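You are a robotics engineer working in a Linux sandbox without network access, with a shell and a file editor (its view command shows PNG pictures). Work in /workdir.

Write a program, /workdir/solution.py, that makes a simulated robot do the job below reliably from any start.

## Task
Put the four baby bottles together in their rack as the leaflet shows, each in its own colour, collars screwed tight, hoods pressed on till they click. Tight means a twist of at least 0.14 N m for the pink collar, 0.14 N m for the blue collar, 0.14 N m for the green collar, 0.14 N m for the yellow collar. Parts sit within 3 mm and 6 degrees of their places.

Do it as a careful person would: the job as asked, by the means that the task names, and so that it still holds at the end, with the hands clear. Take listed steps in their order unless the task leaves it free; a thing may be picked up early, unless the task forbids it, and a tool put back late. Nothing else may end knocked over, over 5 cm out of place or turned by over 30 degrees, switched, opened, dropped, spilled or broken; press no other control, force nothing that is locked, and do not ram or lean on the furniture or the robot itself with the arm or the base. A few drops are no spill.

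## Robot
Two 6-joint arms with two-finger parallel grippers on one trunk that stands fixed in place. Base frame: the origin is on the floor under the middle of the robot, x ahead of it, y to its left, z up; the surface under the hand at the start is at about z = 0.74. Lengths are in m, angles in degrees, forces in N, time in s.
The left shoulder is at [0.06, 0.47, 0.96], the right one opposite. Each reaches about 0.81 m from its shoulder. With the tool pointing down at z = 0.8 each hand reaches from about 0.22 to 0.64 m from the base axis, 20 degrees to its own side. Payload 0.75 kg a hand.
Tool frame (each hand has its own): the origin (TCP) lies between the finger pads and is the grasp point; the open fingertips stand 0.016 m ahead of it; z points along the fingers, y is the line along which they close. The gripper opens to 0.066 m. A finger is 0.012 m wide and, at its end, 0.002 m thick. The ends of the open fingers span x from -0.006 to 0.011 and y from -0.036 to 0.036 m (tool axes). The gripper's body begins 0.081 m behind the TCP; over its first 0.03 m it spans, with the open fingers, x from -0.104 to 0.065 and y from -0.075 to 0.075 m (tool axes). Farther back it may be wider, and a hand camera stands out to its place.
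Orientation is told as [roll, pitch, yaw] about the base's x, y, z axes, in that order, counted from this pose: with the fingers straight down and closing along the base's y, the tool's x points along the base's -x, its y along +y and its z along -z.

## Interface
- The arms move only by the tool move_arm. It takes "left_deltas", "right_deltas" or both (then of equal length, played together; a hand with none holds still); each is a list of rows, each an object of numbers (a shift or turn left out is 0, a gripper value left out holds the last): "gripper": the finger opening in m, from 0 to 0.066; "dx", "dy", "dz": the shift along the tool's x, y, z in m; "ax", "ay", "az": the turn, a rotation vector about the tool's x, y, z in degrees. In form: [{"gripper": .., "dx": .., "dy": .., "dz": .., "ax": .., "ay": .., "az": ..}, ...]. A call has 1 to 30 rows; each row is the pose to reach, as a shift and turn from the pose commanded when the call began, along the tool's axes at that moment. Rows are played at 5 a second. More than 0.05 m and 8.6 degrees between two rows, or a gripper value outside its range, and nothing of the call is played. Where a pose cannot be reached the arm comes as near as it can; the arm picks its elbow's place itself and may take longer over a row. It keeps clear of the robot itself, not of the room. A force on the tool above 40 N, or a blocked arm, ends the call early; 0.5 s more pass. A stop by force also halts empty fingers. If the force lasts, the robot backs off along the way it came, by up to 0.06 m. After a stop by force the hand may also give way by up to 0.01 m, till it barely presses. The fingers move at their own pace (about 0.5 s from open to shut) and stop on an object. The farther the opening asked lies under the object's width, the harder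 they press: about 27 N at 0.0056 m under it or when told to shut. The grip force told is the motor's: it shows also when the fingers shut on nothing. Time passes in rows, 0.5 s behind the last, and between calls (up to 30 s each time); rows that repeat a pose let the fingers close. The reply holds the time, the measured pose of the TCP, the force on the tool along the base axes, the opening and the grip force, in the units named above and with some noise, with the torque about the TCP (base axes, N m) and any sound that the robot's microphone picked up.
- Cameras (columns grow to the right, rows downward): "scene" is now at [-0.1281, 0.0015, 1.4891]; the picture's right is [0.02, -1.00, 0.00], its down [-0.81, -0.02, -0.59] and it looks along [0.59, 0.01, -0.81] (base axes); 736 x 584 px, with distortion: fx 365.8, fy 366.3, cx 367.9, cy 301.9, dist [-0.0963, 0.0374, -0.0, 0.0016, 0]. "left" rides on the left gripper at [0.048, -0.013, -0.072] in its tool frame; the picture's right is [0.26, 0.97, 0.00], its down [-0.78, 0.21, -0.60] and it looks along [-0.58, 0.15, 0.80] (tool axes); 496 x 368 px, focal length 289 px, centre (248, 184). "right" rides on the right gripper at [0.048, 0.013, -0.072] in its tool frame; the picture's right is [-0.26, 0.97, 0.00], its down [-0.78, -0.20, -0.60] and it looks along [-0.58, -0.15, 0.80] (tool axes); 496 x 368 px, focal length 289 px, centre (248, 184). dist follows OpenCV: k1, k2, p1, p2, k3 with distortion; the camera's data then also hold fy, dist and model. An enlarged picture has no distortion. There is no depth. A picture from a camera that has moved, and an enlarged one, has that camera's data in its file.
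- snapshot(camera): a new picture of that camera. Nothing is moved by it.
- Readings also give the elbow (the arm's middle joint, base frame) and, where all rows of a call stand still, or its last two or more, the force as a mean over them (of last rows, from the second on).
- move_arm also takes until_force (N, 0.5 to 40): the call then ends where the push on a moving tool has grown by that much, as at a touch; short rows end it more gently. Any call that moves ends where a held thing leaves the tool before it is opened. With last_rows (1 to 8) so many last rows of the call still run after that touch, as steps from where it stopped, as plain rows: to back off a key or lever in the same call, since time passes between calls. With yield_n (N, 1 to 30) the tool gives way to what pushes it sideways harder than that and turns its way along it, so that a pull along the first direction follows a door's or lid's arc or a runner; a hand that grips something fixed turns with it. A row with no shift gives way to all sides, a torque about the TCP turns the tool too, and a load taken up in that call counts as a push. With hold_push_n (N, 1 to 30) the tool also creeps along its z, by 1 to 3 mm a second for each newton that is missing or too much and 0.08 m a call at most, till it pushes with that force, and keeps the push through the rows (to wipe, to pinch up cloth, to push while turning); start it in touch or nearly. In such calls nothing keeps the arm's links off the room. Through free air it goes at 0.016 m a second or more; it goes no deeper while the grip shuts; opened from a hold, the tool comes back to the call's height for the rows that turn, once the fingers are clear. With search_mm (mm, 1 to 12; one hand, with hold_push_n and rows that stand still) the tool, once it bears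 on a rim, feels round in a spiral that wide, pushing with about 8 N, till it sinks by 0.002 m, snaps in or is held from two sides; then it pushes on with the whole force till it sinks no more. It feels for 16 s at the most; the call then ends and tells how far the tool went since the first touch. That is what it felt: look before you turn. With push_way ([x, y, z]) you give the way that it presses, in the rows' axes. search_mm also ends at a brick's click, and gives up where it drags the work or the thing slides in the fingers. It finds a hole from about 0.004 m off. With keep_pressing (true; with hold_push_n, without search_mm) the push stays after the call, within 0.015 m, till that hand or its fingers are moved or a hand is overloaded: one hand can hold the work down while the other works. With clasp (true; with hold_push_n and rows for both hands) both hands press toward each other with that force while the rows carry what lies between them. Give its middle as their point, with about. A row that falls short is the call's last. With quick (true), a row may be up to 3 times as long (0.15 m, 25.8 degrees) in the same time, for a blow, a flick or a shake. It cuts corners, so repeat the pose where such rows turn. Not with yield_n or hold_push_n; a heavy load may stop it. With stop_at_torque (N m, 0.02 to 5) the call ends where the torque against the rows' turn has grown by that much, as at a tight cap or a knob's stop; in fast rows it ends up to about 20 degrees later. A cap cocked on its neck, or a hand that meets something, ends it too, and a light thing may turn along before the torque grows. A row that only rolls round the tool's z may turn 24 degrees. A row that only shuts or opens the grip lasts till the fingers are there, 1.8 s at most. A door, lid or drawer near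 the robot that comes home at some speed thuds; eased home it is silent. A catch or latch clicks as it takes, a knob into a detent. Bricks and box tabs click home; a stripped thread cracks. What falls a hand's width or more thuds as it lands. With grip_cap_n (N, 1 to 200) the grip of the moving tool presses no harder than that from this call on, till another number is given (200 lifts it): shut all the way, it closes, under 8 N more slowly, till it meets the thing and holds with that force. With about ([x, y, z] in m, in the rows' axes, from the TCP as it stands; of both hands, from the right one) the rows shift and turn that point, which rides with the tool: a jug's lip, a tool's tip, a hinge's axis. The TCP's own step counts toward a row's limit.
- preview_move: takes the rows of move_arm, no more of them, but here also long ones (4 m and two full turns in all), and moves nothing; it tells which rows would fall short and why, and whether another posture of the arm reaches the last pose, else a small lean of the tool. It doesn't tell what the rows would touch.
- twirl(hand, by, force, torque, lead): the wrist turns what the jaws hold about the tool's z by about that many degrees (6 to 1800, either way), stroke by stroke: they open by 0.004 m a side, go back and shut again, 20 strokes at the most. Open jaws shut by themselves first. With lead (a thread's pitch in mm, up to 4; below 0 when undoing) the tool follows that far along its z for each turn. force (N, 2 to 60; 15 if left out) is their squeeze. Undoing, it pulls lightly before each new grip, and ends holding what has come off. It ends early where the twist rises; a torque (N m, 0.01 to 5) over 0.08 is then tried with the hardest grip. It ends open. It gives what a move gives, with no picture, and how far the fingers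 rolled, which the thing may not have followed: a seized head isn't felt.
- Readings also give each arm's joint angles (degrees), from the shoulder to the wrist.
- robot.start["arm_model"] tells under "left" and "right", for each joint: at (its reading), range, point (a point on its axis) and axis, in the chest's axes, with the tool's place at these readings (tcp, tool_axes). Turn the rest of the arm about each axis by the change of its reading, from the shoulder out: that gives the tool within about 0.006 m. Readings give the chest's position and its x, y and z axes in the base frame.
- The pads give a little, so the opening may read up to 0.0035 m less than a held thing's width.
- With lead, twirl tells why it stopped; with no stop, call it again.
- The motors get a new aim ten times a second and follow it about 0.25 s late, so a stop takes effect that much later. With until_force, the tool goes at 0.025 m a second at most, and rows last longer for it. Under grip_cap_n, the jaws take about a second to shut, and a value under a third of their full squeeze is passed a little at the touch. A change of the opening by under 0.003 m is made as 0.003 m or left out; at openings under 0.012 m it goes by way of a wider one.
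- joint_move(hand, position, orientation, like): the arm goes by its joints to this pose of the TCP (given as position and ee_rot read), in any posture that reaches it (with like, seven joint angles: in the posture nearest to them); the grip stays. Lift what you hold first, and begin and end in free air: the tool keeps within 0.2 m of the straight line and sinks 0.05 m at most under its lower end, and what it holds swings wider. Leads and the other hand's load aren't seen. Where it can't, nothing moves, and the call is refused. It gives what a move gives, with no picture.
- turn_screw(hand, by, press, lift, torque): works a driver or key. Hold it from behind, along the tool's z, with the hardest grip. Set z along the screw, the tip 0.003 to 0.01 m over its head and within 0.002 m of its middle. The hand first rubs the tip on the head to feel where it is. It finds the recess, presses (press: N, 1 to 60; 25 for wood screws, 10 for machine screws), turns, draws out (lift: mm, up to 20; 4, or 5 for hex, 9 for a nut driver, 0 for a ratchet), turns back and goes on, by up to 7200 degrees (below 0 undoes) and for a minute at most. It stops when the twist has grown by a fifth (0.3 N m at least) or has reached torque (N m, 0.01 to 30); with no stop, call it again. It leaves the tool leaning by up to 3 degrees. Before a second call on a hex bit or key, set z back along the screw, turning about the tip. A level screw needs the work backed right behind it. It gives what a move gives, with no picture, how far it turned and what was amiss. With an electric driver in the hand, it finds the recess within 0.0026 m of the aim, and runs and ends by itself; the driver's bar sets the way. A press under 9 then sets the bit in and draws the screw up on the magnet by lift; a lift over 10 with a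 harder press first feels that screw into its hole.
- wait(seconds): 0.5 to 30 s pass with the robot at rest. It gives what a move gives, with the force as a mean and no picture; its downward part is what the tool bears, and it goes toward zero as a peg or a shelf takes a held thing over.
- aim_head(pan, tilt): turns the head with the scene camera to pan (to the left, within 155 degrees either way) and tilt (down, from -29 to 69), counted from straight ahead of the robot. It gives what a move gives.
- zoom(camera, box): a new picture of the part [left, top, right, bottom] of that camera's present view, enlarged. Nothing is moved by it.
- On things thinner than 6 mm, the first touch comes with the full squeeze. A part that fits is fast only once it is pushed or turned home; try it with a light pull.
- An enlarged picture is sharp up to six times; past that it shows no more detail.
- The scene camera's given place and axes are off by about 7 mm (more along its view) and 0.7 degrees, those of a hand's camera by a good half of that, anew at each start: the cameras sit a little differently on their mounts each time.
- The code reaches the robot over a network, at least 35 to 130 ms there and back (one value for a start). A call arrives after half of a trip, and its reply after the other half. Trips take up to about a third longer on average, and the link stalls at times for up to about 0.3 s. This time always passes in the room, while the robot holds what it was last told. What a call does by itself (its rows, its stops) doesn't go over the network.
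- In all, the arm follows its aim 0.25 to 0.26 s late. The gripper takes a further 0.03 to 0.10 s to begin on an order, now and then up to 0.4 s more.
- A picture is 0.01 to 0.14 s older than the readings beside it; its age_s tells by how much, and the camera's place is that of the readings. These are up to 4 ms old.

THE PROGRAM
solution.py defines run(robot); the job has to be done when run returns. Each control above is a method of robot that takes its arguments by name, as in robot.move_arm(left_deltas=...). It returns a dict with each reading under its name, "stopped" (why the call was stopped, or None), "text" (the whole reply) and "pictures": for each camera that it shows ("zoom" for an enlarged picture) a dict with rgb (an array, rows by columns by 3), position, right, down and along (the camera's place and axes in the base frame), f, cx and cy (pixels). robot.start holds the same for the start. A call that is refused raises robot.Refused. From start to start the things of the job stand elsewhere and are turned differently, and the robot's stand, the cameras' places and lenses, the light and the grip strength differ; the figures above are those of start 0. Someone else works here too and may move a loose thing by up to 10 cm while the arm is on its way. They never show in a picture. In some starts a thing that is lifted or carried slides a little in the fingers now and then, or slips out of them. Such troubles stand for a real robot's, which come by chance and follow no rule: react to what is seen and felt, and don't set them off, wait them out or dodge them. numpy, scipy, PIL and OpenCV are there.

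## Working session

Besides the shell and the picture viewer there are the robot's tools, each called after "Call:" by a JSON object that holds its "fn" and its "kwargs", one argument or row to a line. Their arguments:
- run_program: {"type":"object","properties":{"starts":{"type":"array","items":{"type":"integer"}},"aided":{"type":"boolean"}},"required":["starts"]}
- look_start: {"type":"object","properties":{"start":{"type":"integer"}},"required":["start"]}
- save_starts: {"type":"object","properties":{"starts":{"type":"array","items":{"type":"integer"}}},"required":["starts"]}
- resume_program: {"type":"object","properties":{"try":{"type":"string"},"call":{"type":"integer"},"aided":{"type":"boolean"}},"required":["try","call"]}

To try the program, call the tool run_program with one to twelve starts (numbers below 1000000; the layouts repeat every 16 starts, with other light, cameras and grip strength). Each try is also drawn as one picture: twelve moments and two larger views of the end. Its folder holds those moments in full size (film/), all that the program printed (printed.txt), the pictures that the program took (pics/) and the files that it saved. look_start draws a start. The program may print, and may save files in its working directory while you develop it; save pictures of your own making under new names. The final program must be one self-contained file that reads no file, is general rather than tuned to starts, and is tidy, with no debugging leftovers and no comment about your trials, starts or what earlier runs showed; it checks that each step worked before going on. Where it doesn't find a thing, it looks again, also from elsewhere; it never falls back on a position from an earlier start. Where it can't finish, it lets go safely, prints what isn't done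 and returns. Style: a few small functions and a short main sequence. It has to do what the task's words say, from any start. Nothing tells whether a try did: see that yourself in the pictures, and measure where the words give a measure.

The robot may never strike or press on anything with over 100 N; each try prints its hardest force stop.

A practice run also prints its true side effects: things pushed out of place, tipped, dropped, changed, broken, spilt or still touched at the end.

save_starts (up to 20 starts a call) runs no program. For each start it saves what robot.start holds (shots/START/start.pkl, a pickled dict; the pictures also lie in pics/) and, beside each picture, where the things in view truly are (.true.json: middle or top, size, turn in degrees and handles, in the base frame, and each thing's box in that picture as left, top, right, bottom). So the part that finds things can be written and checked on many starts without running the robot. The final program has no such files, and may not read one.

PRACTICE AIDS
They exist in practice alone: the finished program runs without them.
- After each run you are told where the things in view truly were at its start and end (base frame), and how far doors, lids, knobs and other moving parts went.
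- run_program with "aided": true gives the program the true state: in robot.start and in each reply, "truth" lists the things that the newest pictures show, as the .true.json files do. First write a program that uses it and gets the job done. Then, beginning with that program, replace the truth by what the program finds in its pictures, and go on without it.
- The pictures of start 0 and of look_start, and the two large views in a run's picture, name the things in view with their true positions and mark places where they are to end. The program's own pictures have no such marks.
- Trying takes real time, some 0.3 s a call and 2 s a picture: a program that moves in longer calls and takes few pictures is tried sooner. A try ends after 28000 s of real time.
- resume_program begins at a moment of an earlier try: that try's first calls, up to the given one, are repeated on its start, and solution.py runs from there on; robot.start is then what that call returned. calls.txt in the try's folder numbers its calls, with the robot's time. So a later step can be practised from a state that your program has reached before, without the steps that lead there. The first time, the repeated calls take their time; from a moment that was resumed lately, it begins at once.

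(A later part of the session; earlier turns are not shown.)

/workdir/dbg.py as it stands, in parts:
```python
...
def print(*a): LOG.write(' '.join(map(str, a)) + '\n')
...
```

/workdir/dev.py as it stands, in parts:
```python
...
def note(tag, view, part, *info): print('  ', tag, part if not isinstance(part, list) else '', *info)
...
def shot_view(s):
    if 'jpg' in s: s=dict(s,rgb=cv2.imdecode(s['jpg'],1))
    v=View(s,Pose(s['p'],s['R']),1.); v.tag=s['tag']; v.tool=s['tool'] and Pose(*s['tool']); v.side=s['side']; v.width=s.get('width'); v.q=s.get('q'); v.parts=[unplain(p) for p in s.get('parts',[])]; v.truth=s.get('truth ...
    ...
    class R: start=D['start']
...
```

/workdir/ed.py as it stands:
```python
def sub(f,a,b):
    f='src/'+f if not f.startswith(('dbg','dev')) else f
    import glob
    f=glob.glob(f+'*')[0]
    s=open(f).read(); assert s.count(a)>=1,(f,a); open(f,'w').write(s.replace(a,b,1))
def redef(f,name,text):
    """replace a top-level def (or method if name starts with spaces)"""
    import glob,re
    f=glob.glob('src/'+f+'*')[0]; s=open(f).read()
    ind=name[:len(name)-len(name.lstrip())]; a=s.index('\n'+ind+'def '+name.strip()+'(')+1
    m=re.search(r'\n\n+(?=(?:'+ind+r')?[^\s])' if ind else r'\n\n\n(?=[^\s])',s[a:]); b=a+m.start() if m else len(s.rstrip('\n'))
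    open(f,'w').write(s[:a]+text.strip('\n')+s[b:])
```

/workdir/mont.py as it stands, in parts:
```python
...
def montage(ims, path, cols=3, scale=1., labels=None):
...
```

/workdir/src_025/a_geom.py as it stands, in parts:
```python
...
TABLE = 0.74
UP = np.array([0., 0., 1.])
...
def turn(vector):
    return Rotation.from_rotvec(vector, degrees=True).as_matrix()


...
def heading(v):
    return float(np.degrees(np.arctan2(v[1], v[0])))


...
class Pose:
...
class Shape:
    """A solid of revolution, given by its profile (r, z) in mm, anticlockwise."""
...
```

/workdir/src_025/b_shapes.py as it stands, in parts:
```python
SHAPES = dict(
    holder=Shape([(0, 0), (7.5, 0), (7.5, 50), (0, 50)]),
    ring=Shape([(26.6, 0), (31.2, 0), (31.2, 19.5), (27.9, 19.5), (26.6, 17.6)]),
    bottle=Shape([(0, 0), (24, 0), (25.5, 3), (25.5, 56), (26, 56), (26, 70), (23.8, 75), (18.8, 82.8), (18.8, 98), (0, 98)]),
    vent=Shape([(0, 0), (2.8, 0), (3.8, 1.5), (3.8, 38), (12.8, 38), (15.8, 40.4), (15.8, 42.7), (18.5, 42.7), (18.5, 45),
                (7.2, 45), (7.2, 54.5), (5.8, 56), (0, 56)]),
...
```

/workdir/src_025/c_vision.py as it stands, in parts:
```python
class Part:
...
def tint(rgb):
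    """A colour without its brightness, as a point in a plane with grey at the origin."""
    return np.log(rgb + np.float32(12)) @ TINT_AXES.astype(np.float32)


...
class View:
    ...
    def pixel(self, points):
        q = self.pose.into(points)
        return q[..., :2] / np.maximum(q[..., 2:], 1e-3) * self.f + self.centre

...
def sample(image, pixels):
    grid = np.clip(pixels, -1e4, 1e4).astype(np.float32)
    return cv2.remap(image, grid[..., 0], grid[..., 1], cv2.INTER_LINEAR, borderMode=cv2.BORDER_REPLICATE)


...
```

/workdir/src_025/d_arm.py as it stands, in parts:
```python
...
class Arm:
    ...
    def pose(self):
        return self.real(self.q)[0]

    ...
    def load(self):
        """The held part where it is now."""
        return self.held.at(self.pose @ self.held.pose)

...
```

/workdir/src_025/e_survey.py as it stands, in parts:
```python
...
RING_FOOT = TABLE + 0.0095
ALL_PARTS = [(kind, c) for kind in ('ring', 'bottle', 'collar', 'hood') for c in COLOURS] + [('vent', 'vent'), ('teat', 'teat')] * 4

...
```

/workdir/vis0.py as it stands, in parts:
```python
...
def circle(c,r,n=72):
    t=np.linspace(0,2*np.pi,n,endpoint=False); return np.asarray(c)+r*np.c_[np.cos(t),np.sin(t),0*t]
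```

View /workdir/v/a.png

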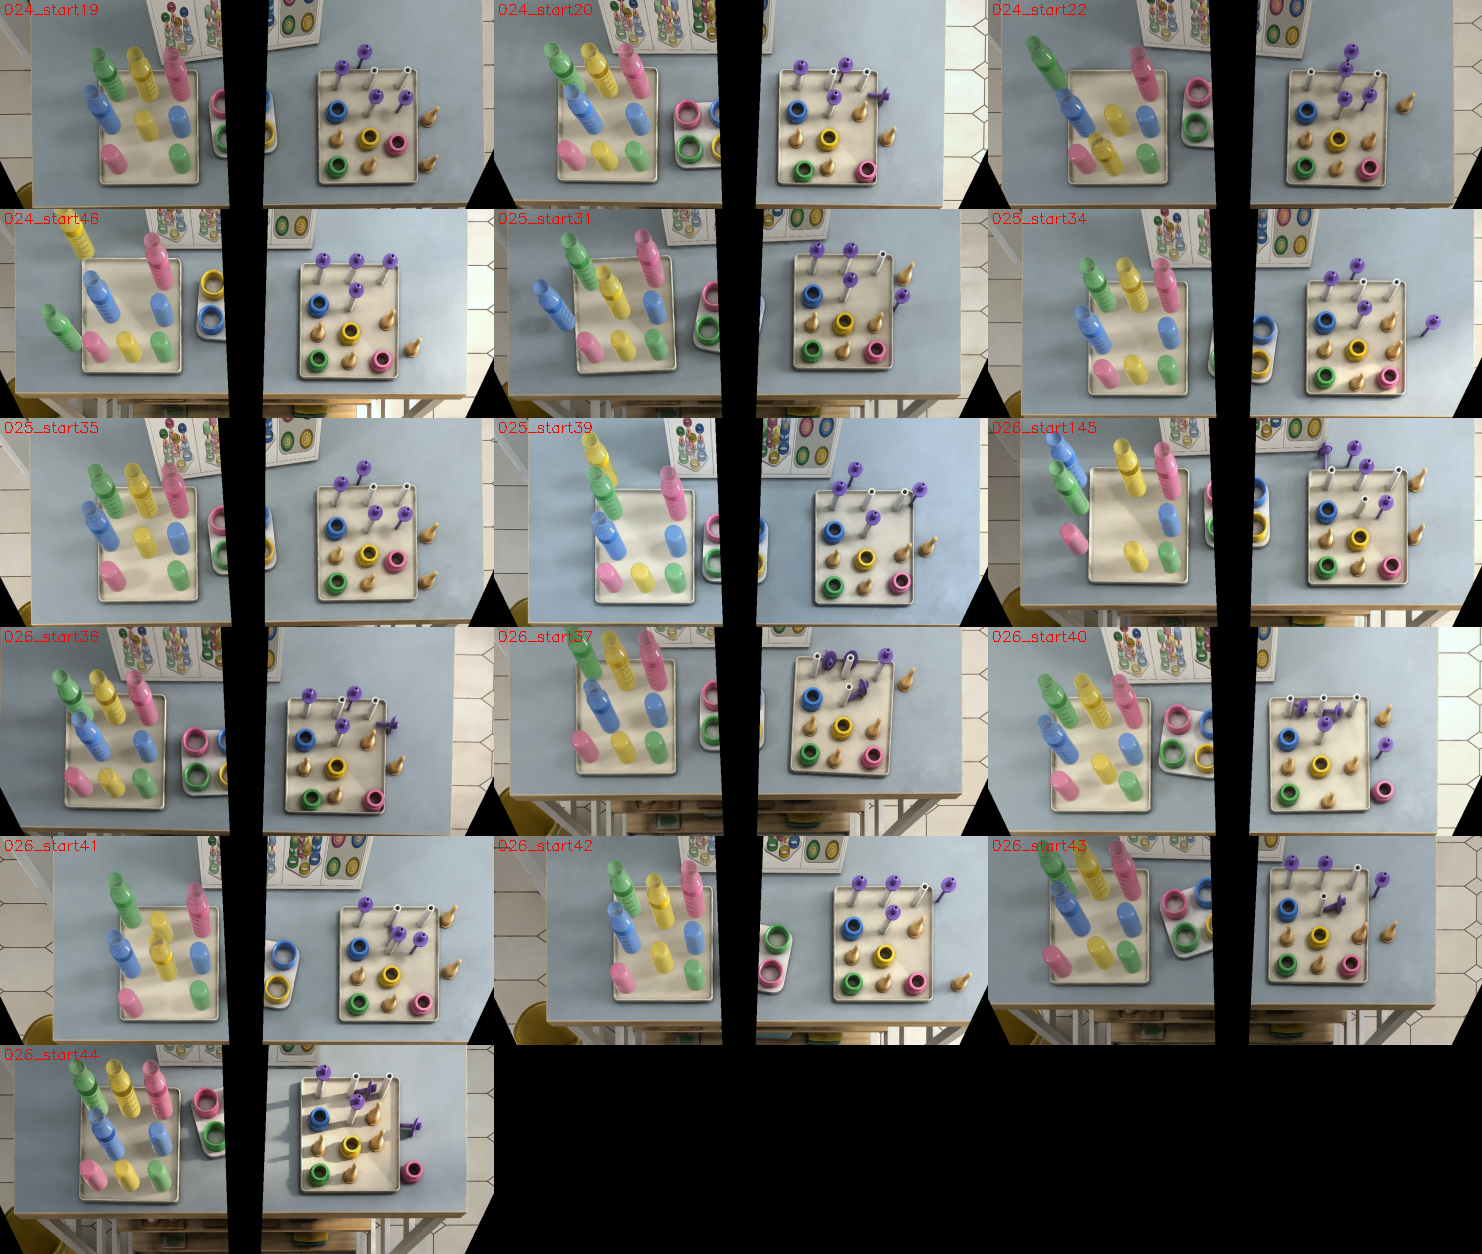

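View /workdir/v/b.png

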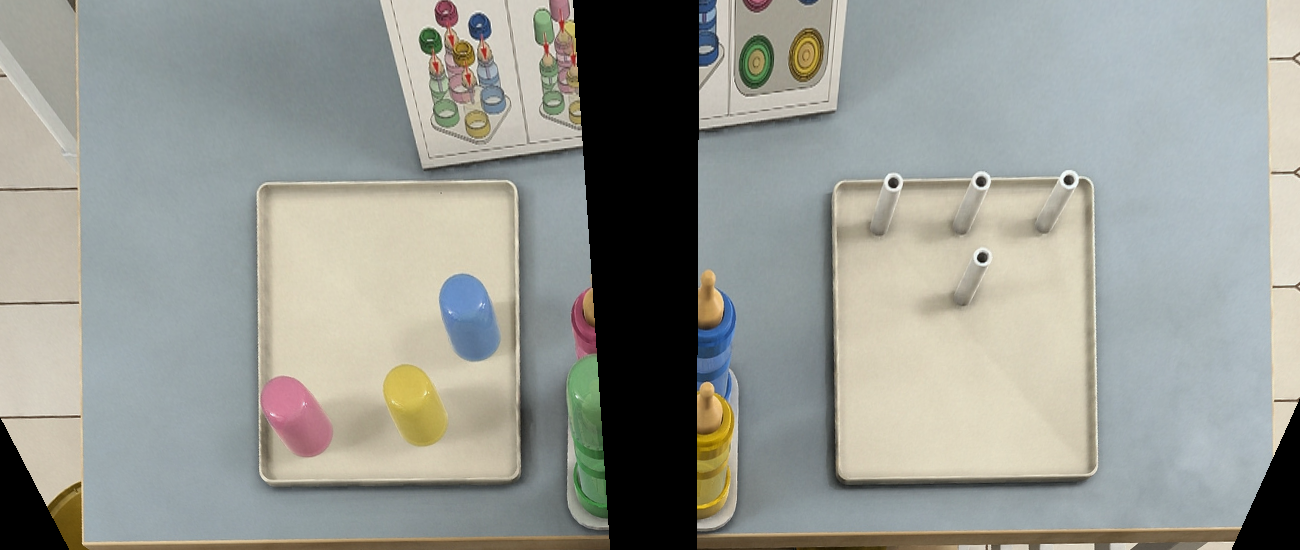

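```bash
cd /workdir && F='track .* [0-9.]* $\|^==\|refine\|locate'; sed -n '140,165p;305,350p' runs/026_start37/log.txt | cut -c1-150 | grep -v "$F"; echo; sed -n '170,200p' runs/026_start41/log.txt | cut -c1-150 | grep -v "$F"; echo; sed -n '428,462p' runs/026_start43/log.txt | cut -c1-150 | grep -v "$F"
```

```text
353s c262  shut  0.0356 [2.3 0.7 5.5] 
353s c263 #74 hold vent 0.92 [-1.2 0.0 -2.1] 0.93 [-1.3 0.2 -1.9] [0.644 -0.737 0.000] 0.0356 
361s c266  track  [1.4 -0.1 -4.1 0.2 -4.1] 0.57 0.49 MOVED 
361s c266 #75 hold vent 0.85 [-0.772 -0.236 0.800] 0.87 [-1.7 -0.2 1.2] [-0.279 0.476 -0.000] 0.0356 
368s c271  above  [0.2 0.6 49.6] 
372s c275 #77 down vent [0.4 -0.3 1.3] [6.6 7.8 -1.6] 
377s c280 #78 seat vent 0.57 0.93 [0.5 -0.7 1.5] 15.4 
379s c282 #79 seat vent 0.8 0.92 [-0.3 -1.3 2.4] 15.3 
Trouble: the vent does not sit on the pink stack.
387s c289 #82 survey  14 of 13 7 
394s c291 #83 examine vent (15 0.808 0.97 1.00) [-0.694 -0.397 -0.240] 
394s c291  plan vent left 10.8 19 0.0144 20 
396s c294 #84 last vent 0.99 [-0.068 -0.145 0.065] 0.0279 
399s c296  at  [0.294 -1.082 -0.600] [1.7 -0.8 2.2] 
402s c298  shut  0.0134 [0.4 -1.4 -0.7] 
402s c299 #85 hold vent 1 [0.102 0.094 0.237] 1 [1.001 0.099 0.289] [-0.019 -1.247 -0.000] 0.0134 
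406s c302 #86 hold vent 1 [0.268 -0.165 0.294] 1 [0.602 -0.194 0.512] [-0.085 -1.207 0.000] 0.0134 
410s c304  above  [0.4 0.4 48.4] 
415s c308 #88 down vent [0.833 -0.761 -0.290] [4.2 -4.6 12.0] 
768s c562  shut  0.051 [0.3 1.5 -1.1] 
768s c563 #147 hold blue collar 0.85 [-0.004 -0.116 0.003] 0.85 [0.009 -0.123 -0.010] [-0.098 0.041 -0.000] 0.051 
773s c566 #148 hold blue collar 0.87 [-0.991 -0.171 1.203] 0.87 [-1.2 -0.1 1.4] [-0.219 -0.156 -0.000] 0.051 
782s c572  above  [-1.2 -1.1 11.4] 
783s c574 #150 down blue collar 0.007 [-1.1 -0.8 5.0] 5 [0.403 0.486] [1.1 0.3 2.5] 
785s c576 #151 down blue collar 0.003 [0.5 -0.8 3.1] 3.1 [0.048 0.120] [5.1 4.6 1.4] 
788s c579 #152 down blue collar 0 [0.826 0.482 0.687] 0.7 [-0.220 -0.217] [-0.7 -0.9 11.3] 
793s c584 #153 seat blue collar 0.96 1.06 [0.198 0.153 -0.237] 0.5 
796s c587  strokes blue collar right 15 80 
   ! move_arm [] stopped in row 1 (right hand): the held thing left the tool; the commanded pose is now the measured one
   ? stopped in row 1 (right hand): the held thing left the tool; the commanded pose is now the measured one
804s c591  ledge  0.5 [1.9 -0.1 6.1] 0.0264 [-5.1 -4.0 -0.3] 
809s c595  ledge  0 [1.5 0.7 6.2] 0.0414 [2.3 2.2 4.3] 
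810s c596  slid  [0.6 0.3 4.5] 0.0427 [-1.0 -1.7 19.1] 
   ! move_arm [] stopped in row 3 (right hand): the held thing left the tool; the commanded pose is now the measured one
Trouble: the blue collar sits cocked.
821s c606 #157 survey  7 of 6 7 
827s c608 #158 examine blue collar (2 0.842 0.91 1.00) [-0.2 0.7 -2.1] 
827s c608  plan blue collar right 57.6 18 0.0528 20 
830s c611 #159 last blue collar 0.95 [-0.105 -0.116 0.007] 0.066 
832s c612  at  [0.697 -0.022 1.014] [2.5 1.0 2.9] 
834s c614  shut  0.0517 [0.420 -0.122 -0.289] 
834s c615 #160 hold blue collar 0.82 [0.545 -0.482 -0.056] 0.82 [0.876 -0.565 -0.322] [0.178 -1.168 -0.000] 0.0517 
838s c619  above  [-0.1 0.2 13.3] 
838s c621 #161 down blue collar 0.007 [-0.2 -0.7 5.5] 5.5 [0.176 0.127] [1.7 1.0 1.9] 
841s c623 #162 down blue collar 0.003 [-0.3 -0.1 1.4] 1.4 [0.133 0.134] [1.8 2.3 1.6] 
844s c626  track  [0.012 -0.070 0.542 0.195 0.462] 0.67 0.88 MOVED 
844s c626 #163 down blue collar 0 [1.142 0.182 -1.212] -0.7 [0.292 -0.034] [-2.0 -1.2 8.5] 
850s c631 #164 seat blue collar 0.93 1.03 [1.223 0.059 -0.324] 0.3 

416s c301  plan vent right 45.6 2 0.0076 70 
428s c304 #93 examine vent (71 0.747 0.86 0.96) (0 0.754 0.17 0.34) (0 0.743 0.20 0.34) (71 0.746 0.86 0.90) [0.274 1.039 -0.228] 
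428s c304  plan vent right 46.4 2 0.0076 70 
433s c308 #94 last vent 0.72 [0.994 0.136 0.187] 0.0216 
440s c314  at  [0.6 -0.3 1.6] [-7.2 -1.4 0.9] 
442s c316  shut  0.0064 [0.171 0.220 -0.167] 
442s c317 #95 hold vent 0.33 [-0.587 -0.109 0.669] 0.43 [0.617 -0.146 0.007] [0.1 -2.9 0.0] 0.0064 
444s c318  meeting vent 3.3 70 40 110 [42.3 25.3 74.2 43.4 53.1 -63.9] [35.6 17.9 90.7 74.5 50.7 -95.8] 
454s c321  track  [-0.2 -0.0 -0.0 1.4 -0.5] 0.34 0.87 MOVED 
454s c321 #96 hold vent 1 [0.139 -0.366 -0.064] 1 [0.822 -0.499 -0.035] [-0.264 -0.775 0.000] 0.0062 
461s c324 #97 offered vent 0.59 [5.0 0.4 0.1] [-0.8 -6.2 2.9] 
462s c326 #98 offered vent 0.39 [5.3 -0.9 -2.9] [2.2 -6.1 2.9] 
Trouble: the left hand does not get hold of the vent.
475s c334 #101 survey  12 of 12 4 
475s c334  meeting vent 3.3 69 40 109 [42.6 25.1 74.2 42.4 52.8 -64.3] [35.6 17.9 90.7 74.5 50.7 -95.8] 
482s c336 #102 hold vent 1 [0.262 -0.045 0.044] 1 [1.063 -0.171 0.077] [-0.290 -0.986 0.000] 0.0064 
489s c339 #103 offered vent 0.51 [0.4 1.9 1.4] [-1.240 -0.876 0.412] 
490s c341 #104 offered vent 0.78 [0.309 0.661 -0.316] [-0.0 -1.5 0.7] 
493s c344 #105 last vent 0.78 [0.216 0.048 0.199] 0.028 
496s c346  at  [-0.497 0.829 -0.040] [-4.1 4.5 -0.2] 
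498s c348  shut  0.0134 [-0.4 1.2 -1.3] 
507s c353 #106 hold vent 0.9 [1.5 -0.1 -1.0] 0.91 [2.3 -0.1 -1.4] [-0.301 -0.907 -0.000] 0.0134 
511s c355 #107 hold vent 0.93 [0.753 0.110 -0.432] 0.92 [1.221 0.187 -0.717] [-0.027 -0.256 -0.000] 0.0134 
516s c358  above  [-0.4 -0.0 49.2] 
521s c362 #109 down vent [0.262 0.330 -0.151] [1.0 -1.8 7.3] 

1076s c812  above  [0.2 0.1 13.9] 
1077s c814 #175 down pink collar 0.007 [0.3 1.1 7.4] 7.5 [0.064 -0.251] [3.4 3.2 3.4] 
1079s c816 #176 down pink collar 0.003 [0.2 0.7 4.3] 4.3 [-0.130 -0.224] [2.4 2.0 2.8] 
1082s c819 #177 down pink collar 0 [-0.437 -0.861 -0.918] -0.9 [-0.117 0.198] [3.6 3.2 8.8] 
1088s c824 #178 seat pink collar 0.92 1.02 [2.3 1.2 0.1] 1.3 
1098s c828  strokes pink collar left 10 120 
1106s c832  ledge  0.5 [1.8 -1.8 10.5] 0.0245 [-4.4 5.1 4.2] 
1115s c837  ledge  0 [1.1 -3.3 6.7] 0.0415 [9.3 -8.7 6.9] 
1117s c838  slid  [-1.3 -3.2 5.7] 0.0413 [5.2 -8.5 23.1] 
Trouble: the pink collar sits cocked.
1127s c848 #182 survey  5 of 4 8 
1132s c850 #183 examine pink collar (2 0.842 0.98 1.00) [0.654 -0.555 -1.246] 
1132s c850  plan pink collar left 56.8 13 0.0528 15 
1135s c853 #184 last pink collar 0.98 [0.441 -0.244 0.315] 0.066 
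1139s c857  at  [1.171 0.103 0.445] [-2.2 1.4 -3.3] 
1141s c859  shut  0.0522 [2.2 -1.6 3.9] 
1141s c860 #185 hold pink collar 0.96 [0.175 -0.003 -0.258] 0.97 [0.383 -0.021 -0.520] [-0.2 -1.6 0.0] 0.0522 
1145s c865  above  [-0.0 0.0 12.9] 
1146s c867  track  [0.3 0.0 0.2 0.1 1.4] 0.7 0.88 MOVED 
1146s c867 #186 down pink collar 0.007 [-0.4 0.2 7.7] 8 [0.974 -1.179] [2.9 -3.2 2.7] 
1148s c869 #187 down pink collar 0.003 [-0.336 -0.105 0.562] 0.8 [0.720 -1.168] [0.7 0.5 1.3] 
1151s c872 #188 down pink collar 0 [-0.077 -0.127 -0.149] 0.1 [0.5 -1.3] [6.6 -4.5 11.5] 
1156s c877 #189 seat pink collar 0.99 1.09 [-0.115 0.948 0.073] 0.6 
```

```bash
cd /workdir && cat >> src/e_survey.py <<'E'


def tray_rim(view, near):
    """A row of posts along the rim of the tray near this point. A tray is warmer in colour than the table."""
    cell, options = 0.002, []
    grid = (np.moveaxis(np.mgrid[:321, :321, :1], 0, -1)[:, :, 0] - [160, 160, 0]) * cell
    warmth = np.clip(tint(view.smooth)[..., 1], -0.1, 0.1) * view.clear
    for yaw in range(-30, 31):
        frame = Pose([*near[:2], TABLE + SHAPES['post'].height], turn(UP * yaw))
        flat = sample(warmth, view.pixel(frame.out(grid)))
        inner, whole, outer = (cv2.boxFilter(flat, -1, (TRAY[1::-1] / cell).round().astype(int) + more, normalize=False) for more in (-5, 1, 7))
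        scores = 2 * whole - inner - outer
        options.append((scores.max(), frame @ Pose(grid.reshape(-1, 3)[scores.argmax()])))
    score, tray = max(options, key=lambda option: option[0])
    note('tray', None, None, round(score), tray.p, heading(tray.R[:, 0]))
    corners = tray.out((TRAY / 2 - 0.001) * [[1, 1, 0], [-1, 1, 0], [-1, -1, 0], [1, -1, 0]])
    return [Part('post', None, Pose([x, y, TABLE])) for x, y, _ in np.vstack(np.linspace(corners, np.roll(corners, 1, 0), 60)) if score > 60]
E
python3 - <<'E'
from ed import *
sub('b_shapes', "    ring=", "    post=Shape([(0, 0), (2, 0), (2, 10), (0, 10)]),\n    ring=")
sub('e_survey', "ALL_PARTS =", "TRAY = np.array([0.3, 0.26, 0])\nALL_PARTS =")
E
cat > t52.py <<'E'
from dev import *
import time
out=pickle.load(open('surveys.pkl','rb')); ims=[];lab=[]
for n,o in out.items():
    for k,S in enumerate(o['sets']):
        V=[shot_view(s) for s in S]
        for v,y in zip(V[1:],(.3,-.3)):
            t=time.time(); print(n,k,end=''); rim=tray_rim(v,np.array([o['edge']+.2,y])); dt=time.time()-t
            if (k,n[-2:]) in ((0,'22'),(0,'44'),(1,'40'),(0,'37'),(0,'42'),(0,'45')):
                im=v.rgb.astype(np.uint8).copy()
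                U=v.pixel(np.array([p.pose.p+UP*.01 for p in rim]))
                for u in U[::1]: cv2.circle(im,tuple(int(a) for a in np.round(u*16)),8,(255,0,0),-1,cv2.LINE_AA,4)
                c=U.mean(0); M=np.float32([[1.2,0,190-c[0]*1.2],[0,1.2,150-c[1]*1.2]]); ims.append(cv2.warpAffine(im,M,(380,300))); lab.append(n)
print(dt); montage(ims,'v/a.png',4,labels=lab)
E
python3 t52.py | paste - - | cut -c1-140
```

```text
024_start19 0   tray None 121 [0.46 0.26 0.75] 1.0	024_start19 0   tray None 161 [ 0.47 -0.32  0.75] 1.0
024_start19 1   tray None 165 [0.46 0.26 0.75] 1.0	024_start19 1   tray None 163 [ 0.47 -0.32  0.75] 1.0
024_start20 0   tray None 119 [0.47 0.35 0.75] -1.0	024_start20 0   tray None 146 [ 0.46 -0.23  0.75] -1.0
024_start20 1   tray None 140 [0.47 0.35 0.75] -1.0	024_start20 1   tray None 152 [ 0.46 -0.22  0.75] 0.0
024_start22 0   tray None 141 [0.46 0.31 0.75] 0.0	024_start22 0   tray None 158 [ 0.46 -0.27  0.75] -2.0
024_start22 1   tray None 168 [0.46 0.31 0.75] 0.0	024_start22 1   tray None 158 [ 0.46 -0.27  0.75] -2.0
024_start46 0   tray None 131 [0.52 0.3  0.75] 0.0	024_start46 0   tray None 144 [ 0.5  -0.27  0.75] -1.0
024_start46 1   tray None 155 [0.52 0.3  0.75] 0.0	024_start46 1   tray None 143 [ 0.5  -0.27  0.75] -1.0
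025_start31 0   tray None 140 [0.52 0.31 0.75] 3.0000000000000004	025_start31 0   tray None 154 [ 0.53 -0.27  0.75] 0.0
025_start31 1   tray None 155 [0.52 0.31 0.75] 3.0000000000000004	025_start31 1   tray None 147 [ 0.53 -0.27  0.75] -1.0
025_start34 0   tray None 133 [0.46 0.26 0.75] 0.0	025_start34 0   tray None 158 [ 0.46 -0.32  0.75] 0.0
025_start34 1   tray None 173 [0.46 0.26 0.75] 0.0	025_start34 1   tray None 151 [ 0.46 -0.32  0.75] 0.0
025_start35 0   tray None 123 [0.47 0.26 0.75] 1.0	025_start35 0   tray None 148 [ 0.47 -0.32  0.75] 1.0
025_start35 1   tray None 165 [0.47 0.26 0.75] 1.0	025_start35 1   tray None 160 [ 0.47 -0.31  0.75] 1.0
025_start39 0   tray None 175 [0.46 0.25 0.75] 0.0	025_start39 0   tray None 160 [ 0.46 -0.32  0.75] 0.0
025_start39 1   tray None 212 [0.46 0.25 0.75] 0.0	025_start39 1   tray None 164 [ 0.46 -0.32  0.75] 0.0
026_start145 0   tray None 120 [0.52 0.25 0.75] -1.0	026_start145 0   tray None 138 [ 0.51 -0.32  0.75] 0.0
026_start145 1   tray None 136 [0.52 0.25 0.75] 0.0	026_start145 1   tray None 138 [ 0.51 -0.32  0.75] 0.0
026_start36 0   tray None 128 [0.47 0.35 0.75] -1.0	026_start36 0   tray None 148 [ 0.46 -0.23  0.75] -1.0
026_start36 1   tray None 156 [0.47 0.35 0.75] -1.0	026_start36 1   tray None 151 [ 0.46 -0.23  0.75] -1.0
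026_start37 0   tray None 130 [0.56 0.3  0.75] 0.0	026_start37 0   tray None 149 [ 0.56 -0.27  0.75] -3.0000000000000004
026_start37 1   tray None 142 [0.56 0.3  0.75] 0.0	026_start37 1   tray None 153 [ 0.57 -0.27  0.75] -3.0000000000000004
026_start40 0   tray None 119 [0.46 0.35 0.75] 0.0	026_start40 0   tray None 156 [ 0.46 -0.22  0.75] 1.0
026_start40 1   tray None 159 [0.46 0.35 0.75] 0.0	026_start40 1   tray None 150 [ 0.45 -0.25  0.75] -15.000000000000002
026_start41 0   tray None 144 [0.46 0.21 0.75] 0.0	026_start41 0   tray None 152 [ 0.46 -0.37  0.75] 0.0
026_start41 1   tray None 177 [0.46 0.21 0.75] 0.0	026_start41 1   tray None 156 [ 0.47 -0.37  0.75] 1.0
026_start42 0   tray None 121 [0.51 0.21 0.75] 0.0	026_start42 0   tray None 156 [ 0.51 -0.37  0.75] 0.0
026_start42 1   tray None 156 [0.52 0.21 0.75] 0.0	026_start42 1   tray None 152 [ 0.51 -0.37  0.75] 0.0
026_start43 0   tray None 120 [0.56 0.36 0.75] 0.0	026_start43 0   tray None 163 [ 0.56 -0.22  0.75] -1.0
026_start43 1   tray None 150 [0.56 0.36 0.75] 0.0	026_start43 1   tray None 161 [ 0.57 -0.22  0.75] -1.0
026_start44 0   tray None 127 [0.54 0.31 0.75] -1.0	026_start44 0   tray None 132 [ 0.56 -0.27  0.75] 0.0
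026_start44 1   tray None 152 [0.54 0.31 0.75] -1.0	026_start44 1   tray None 134 [ 0.56 -0.27  0.75] 0.0
0.26169753074645996	
```

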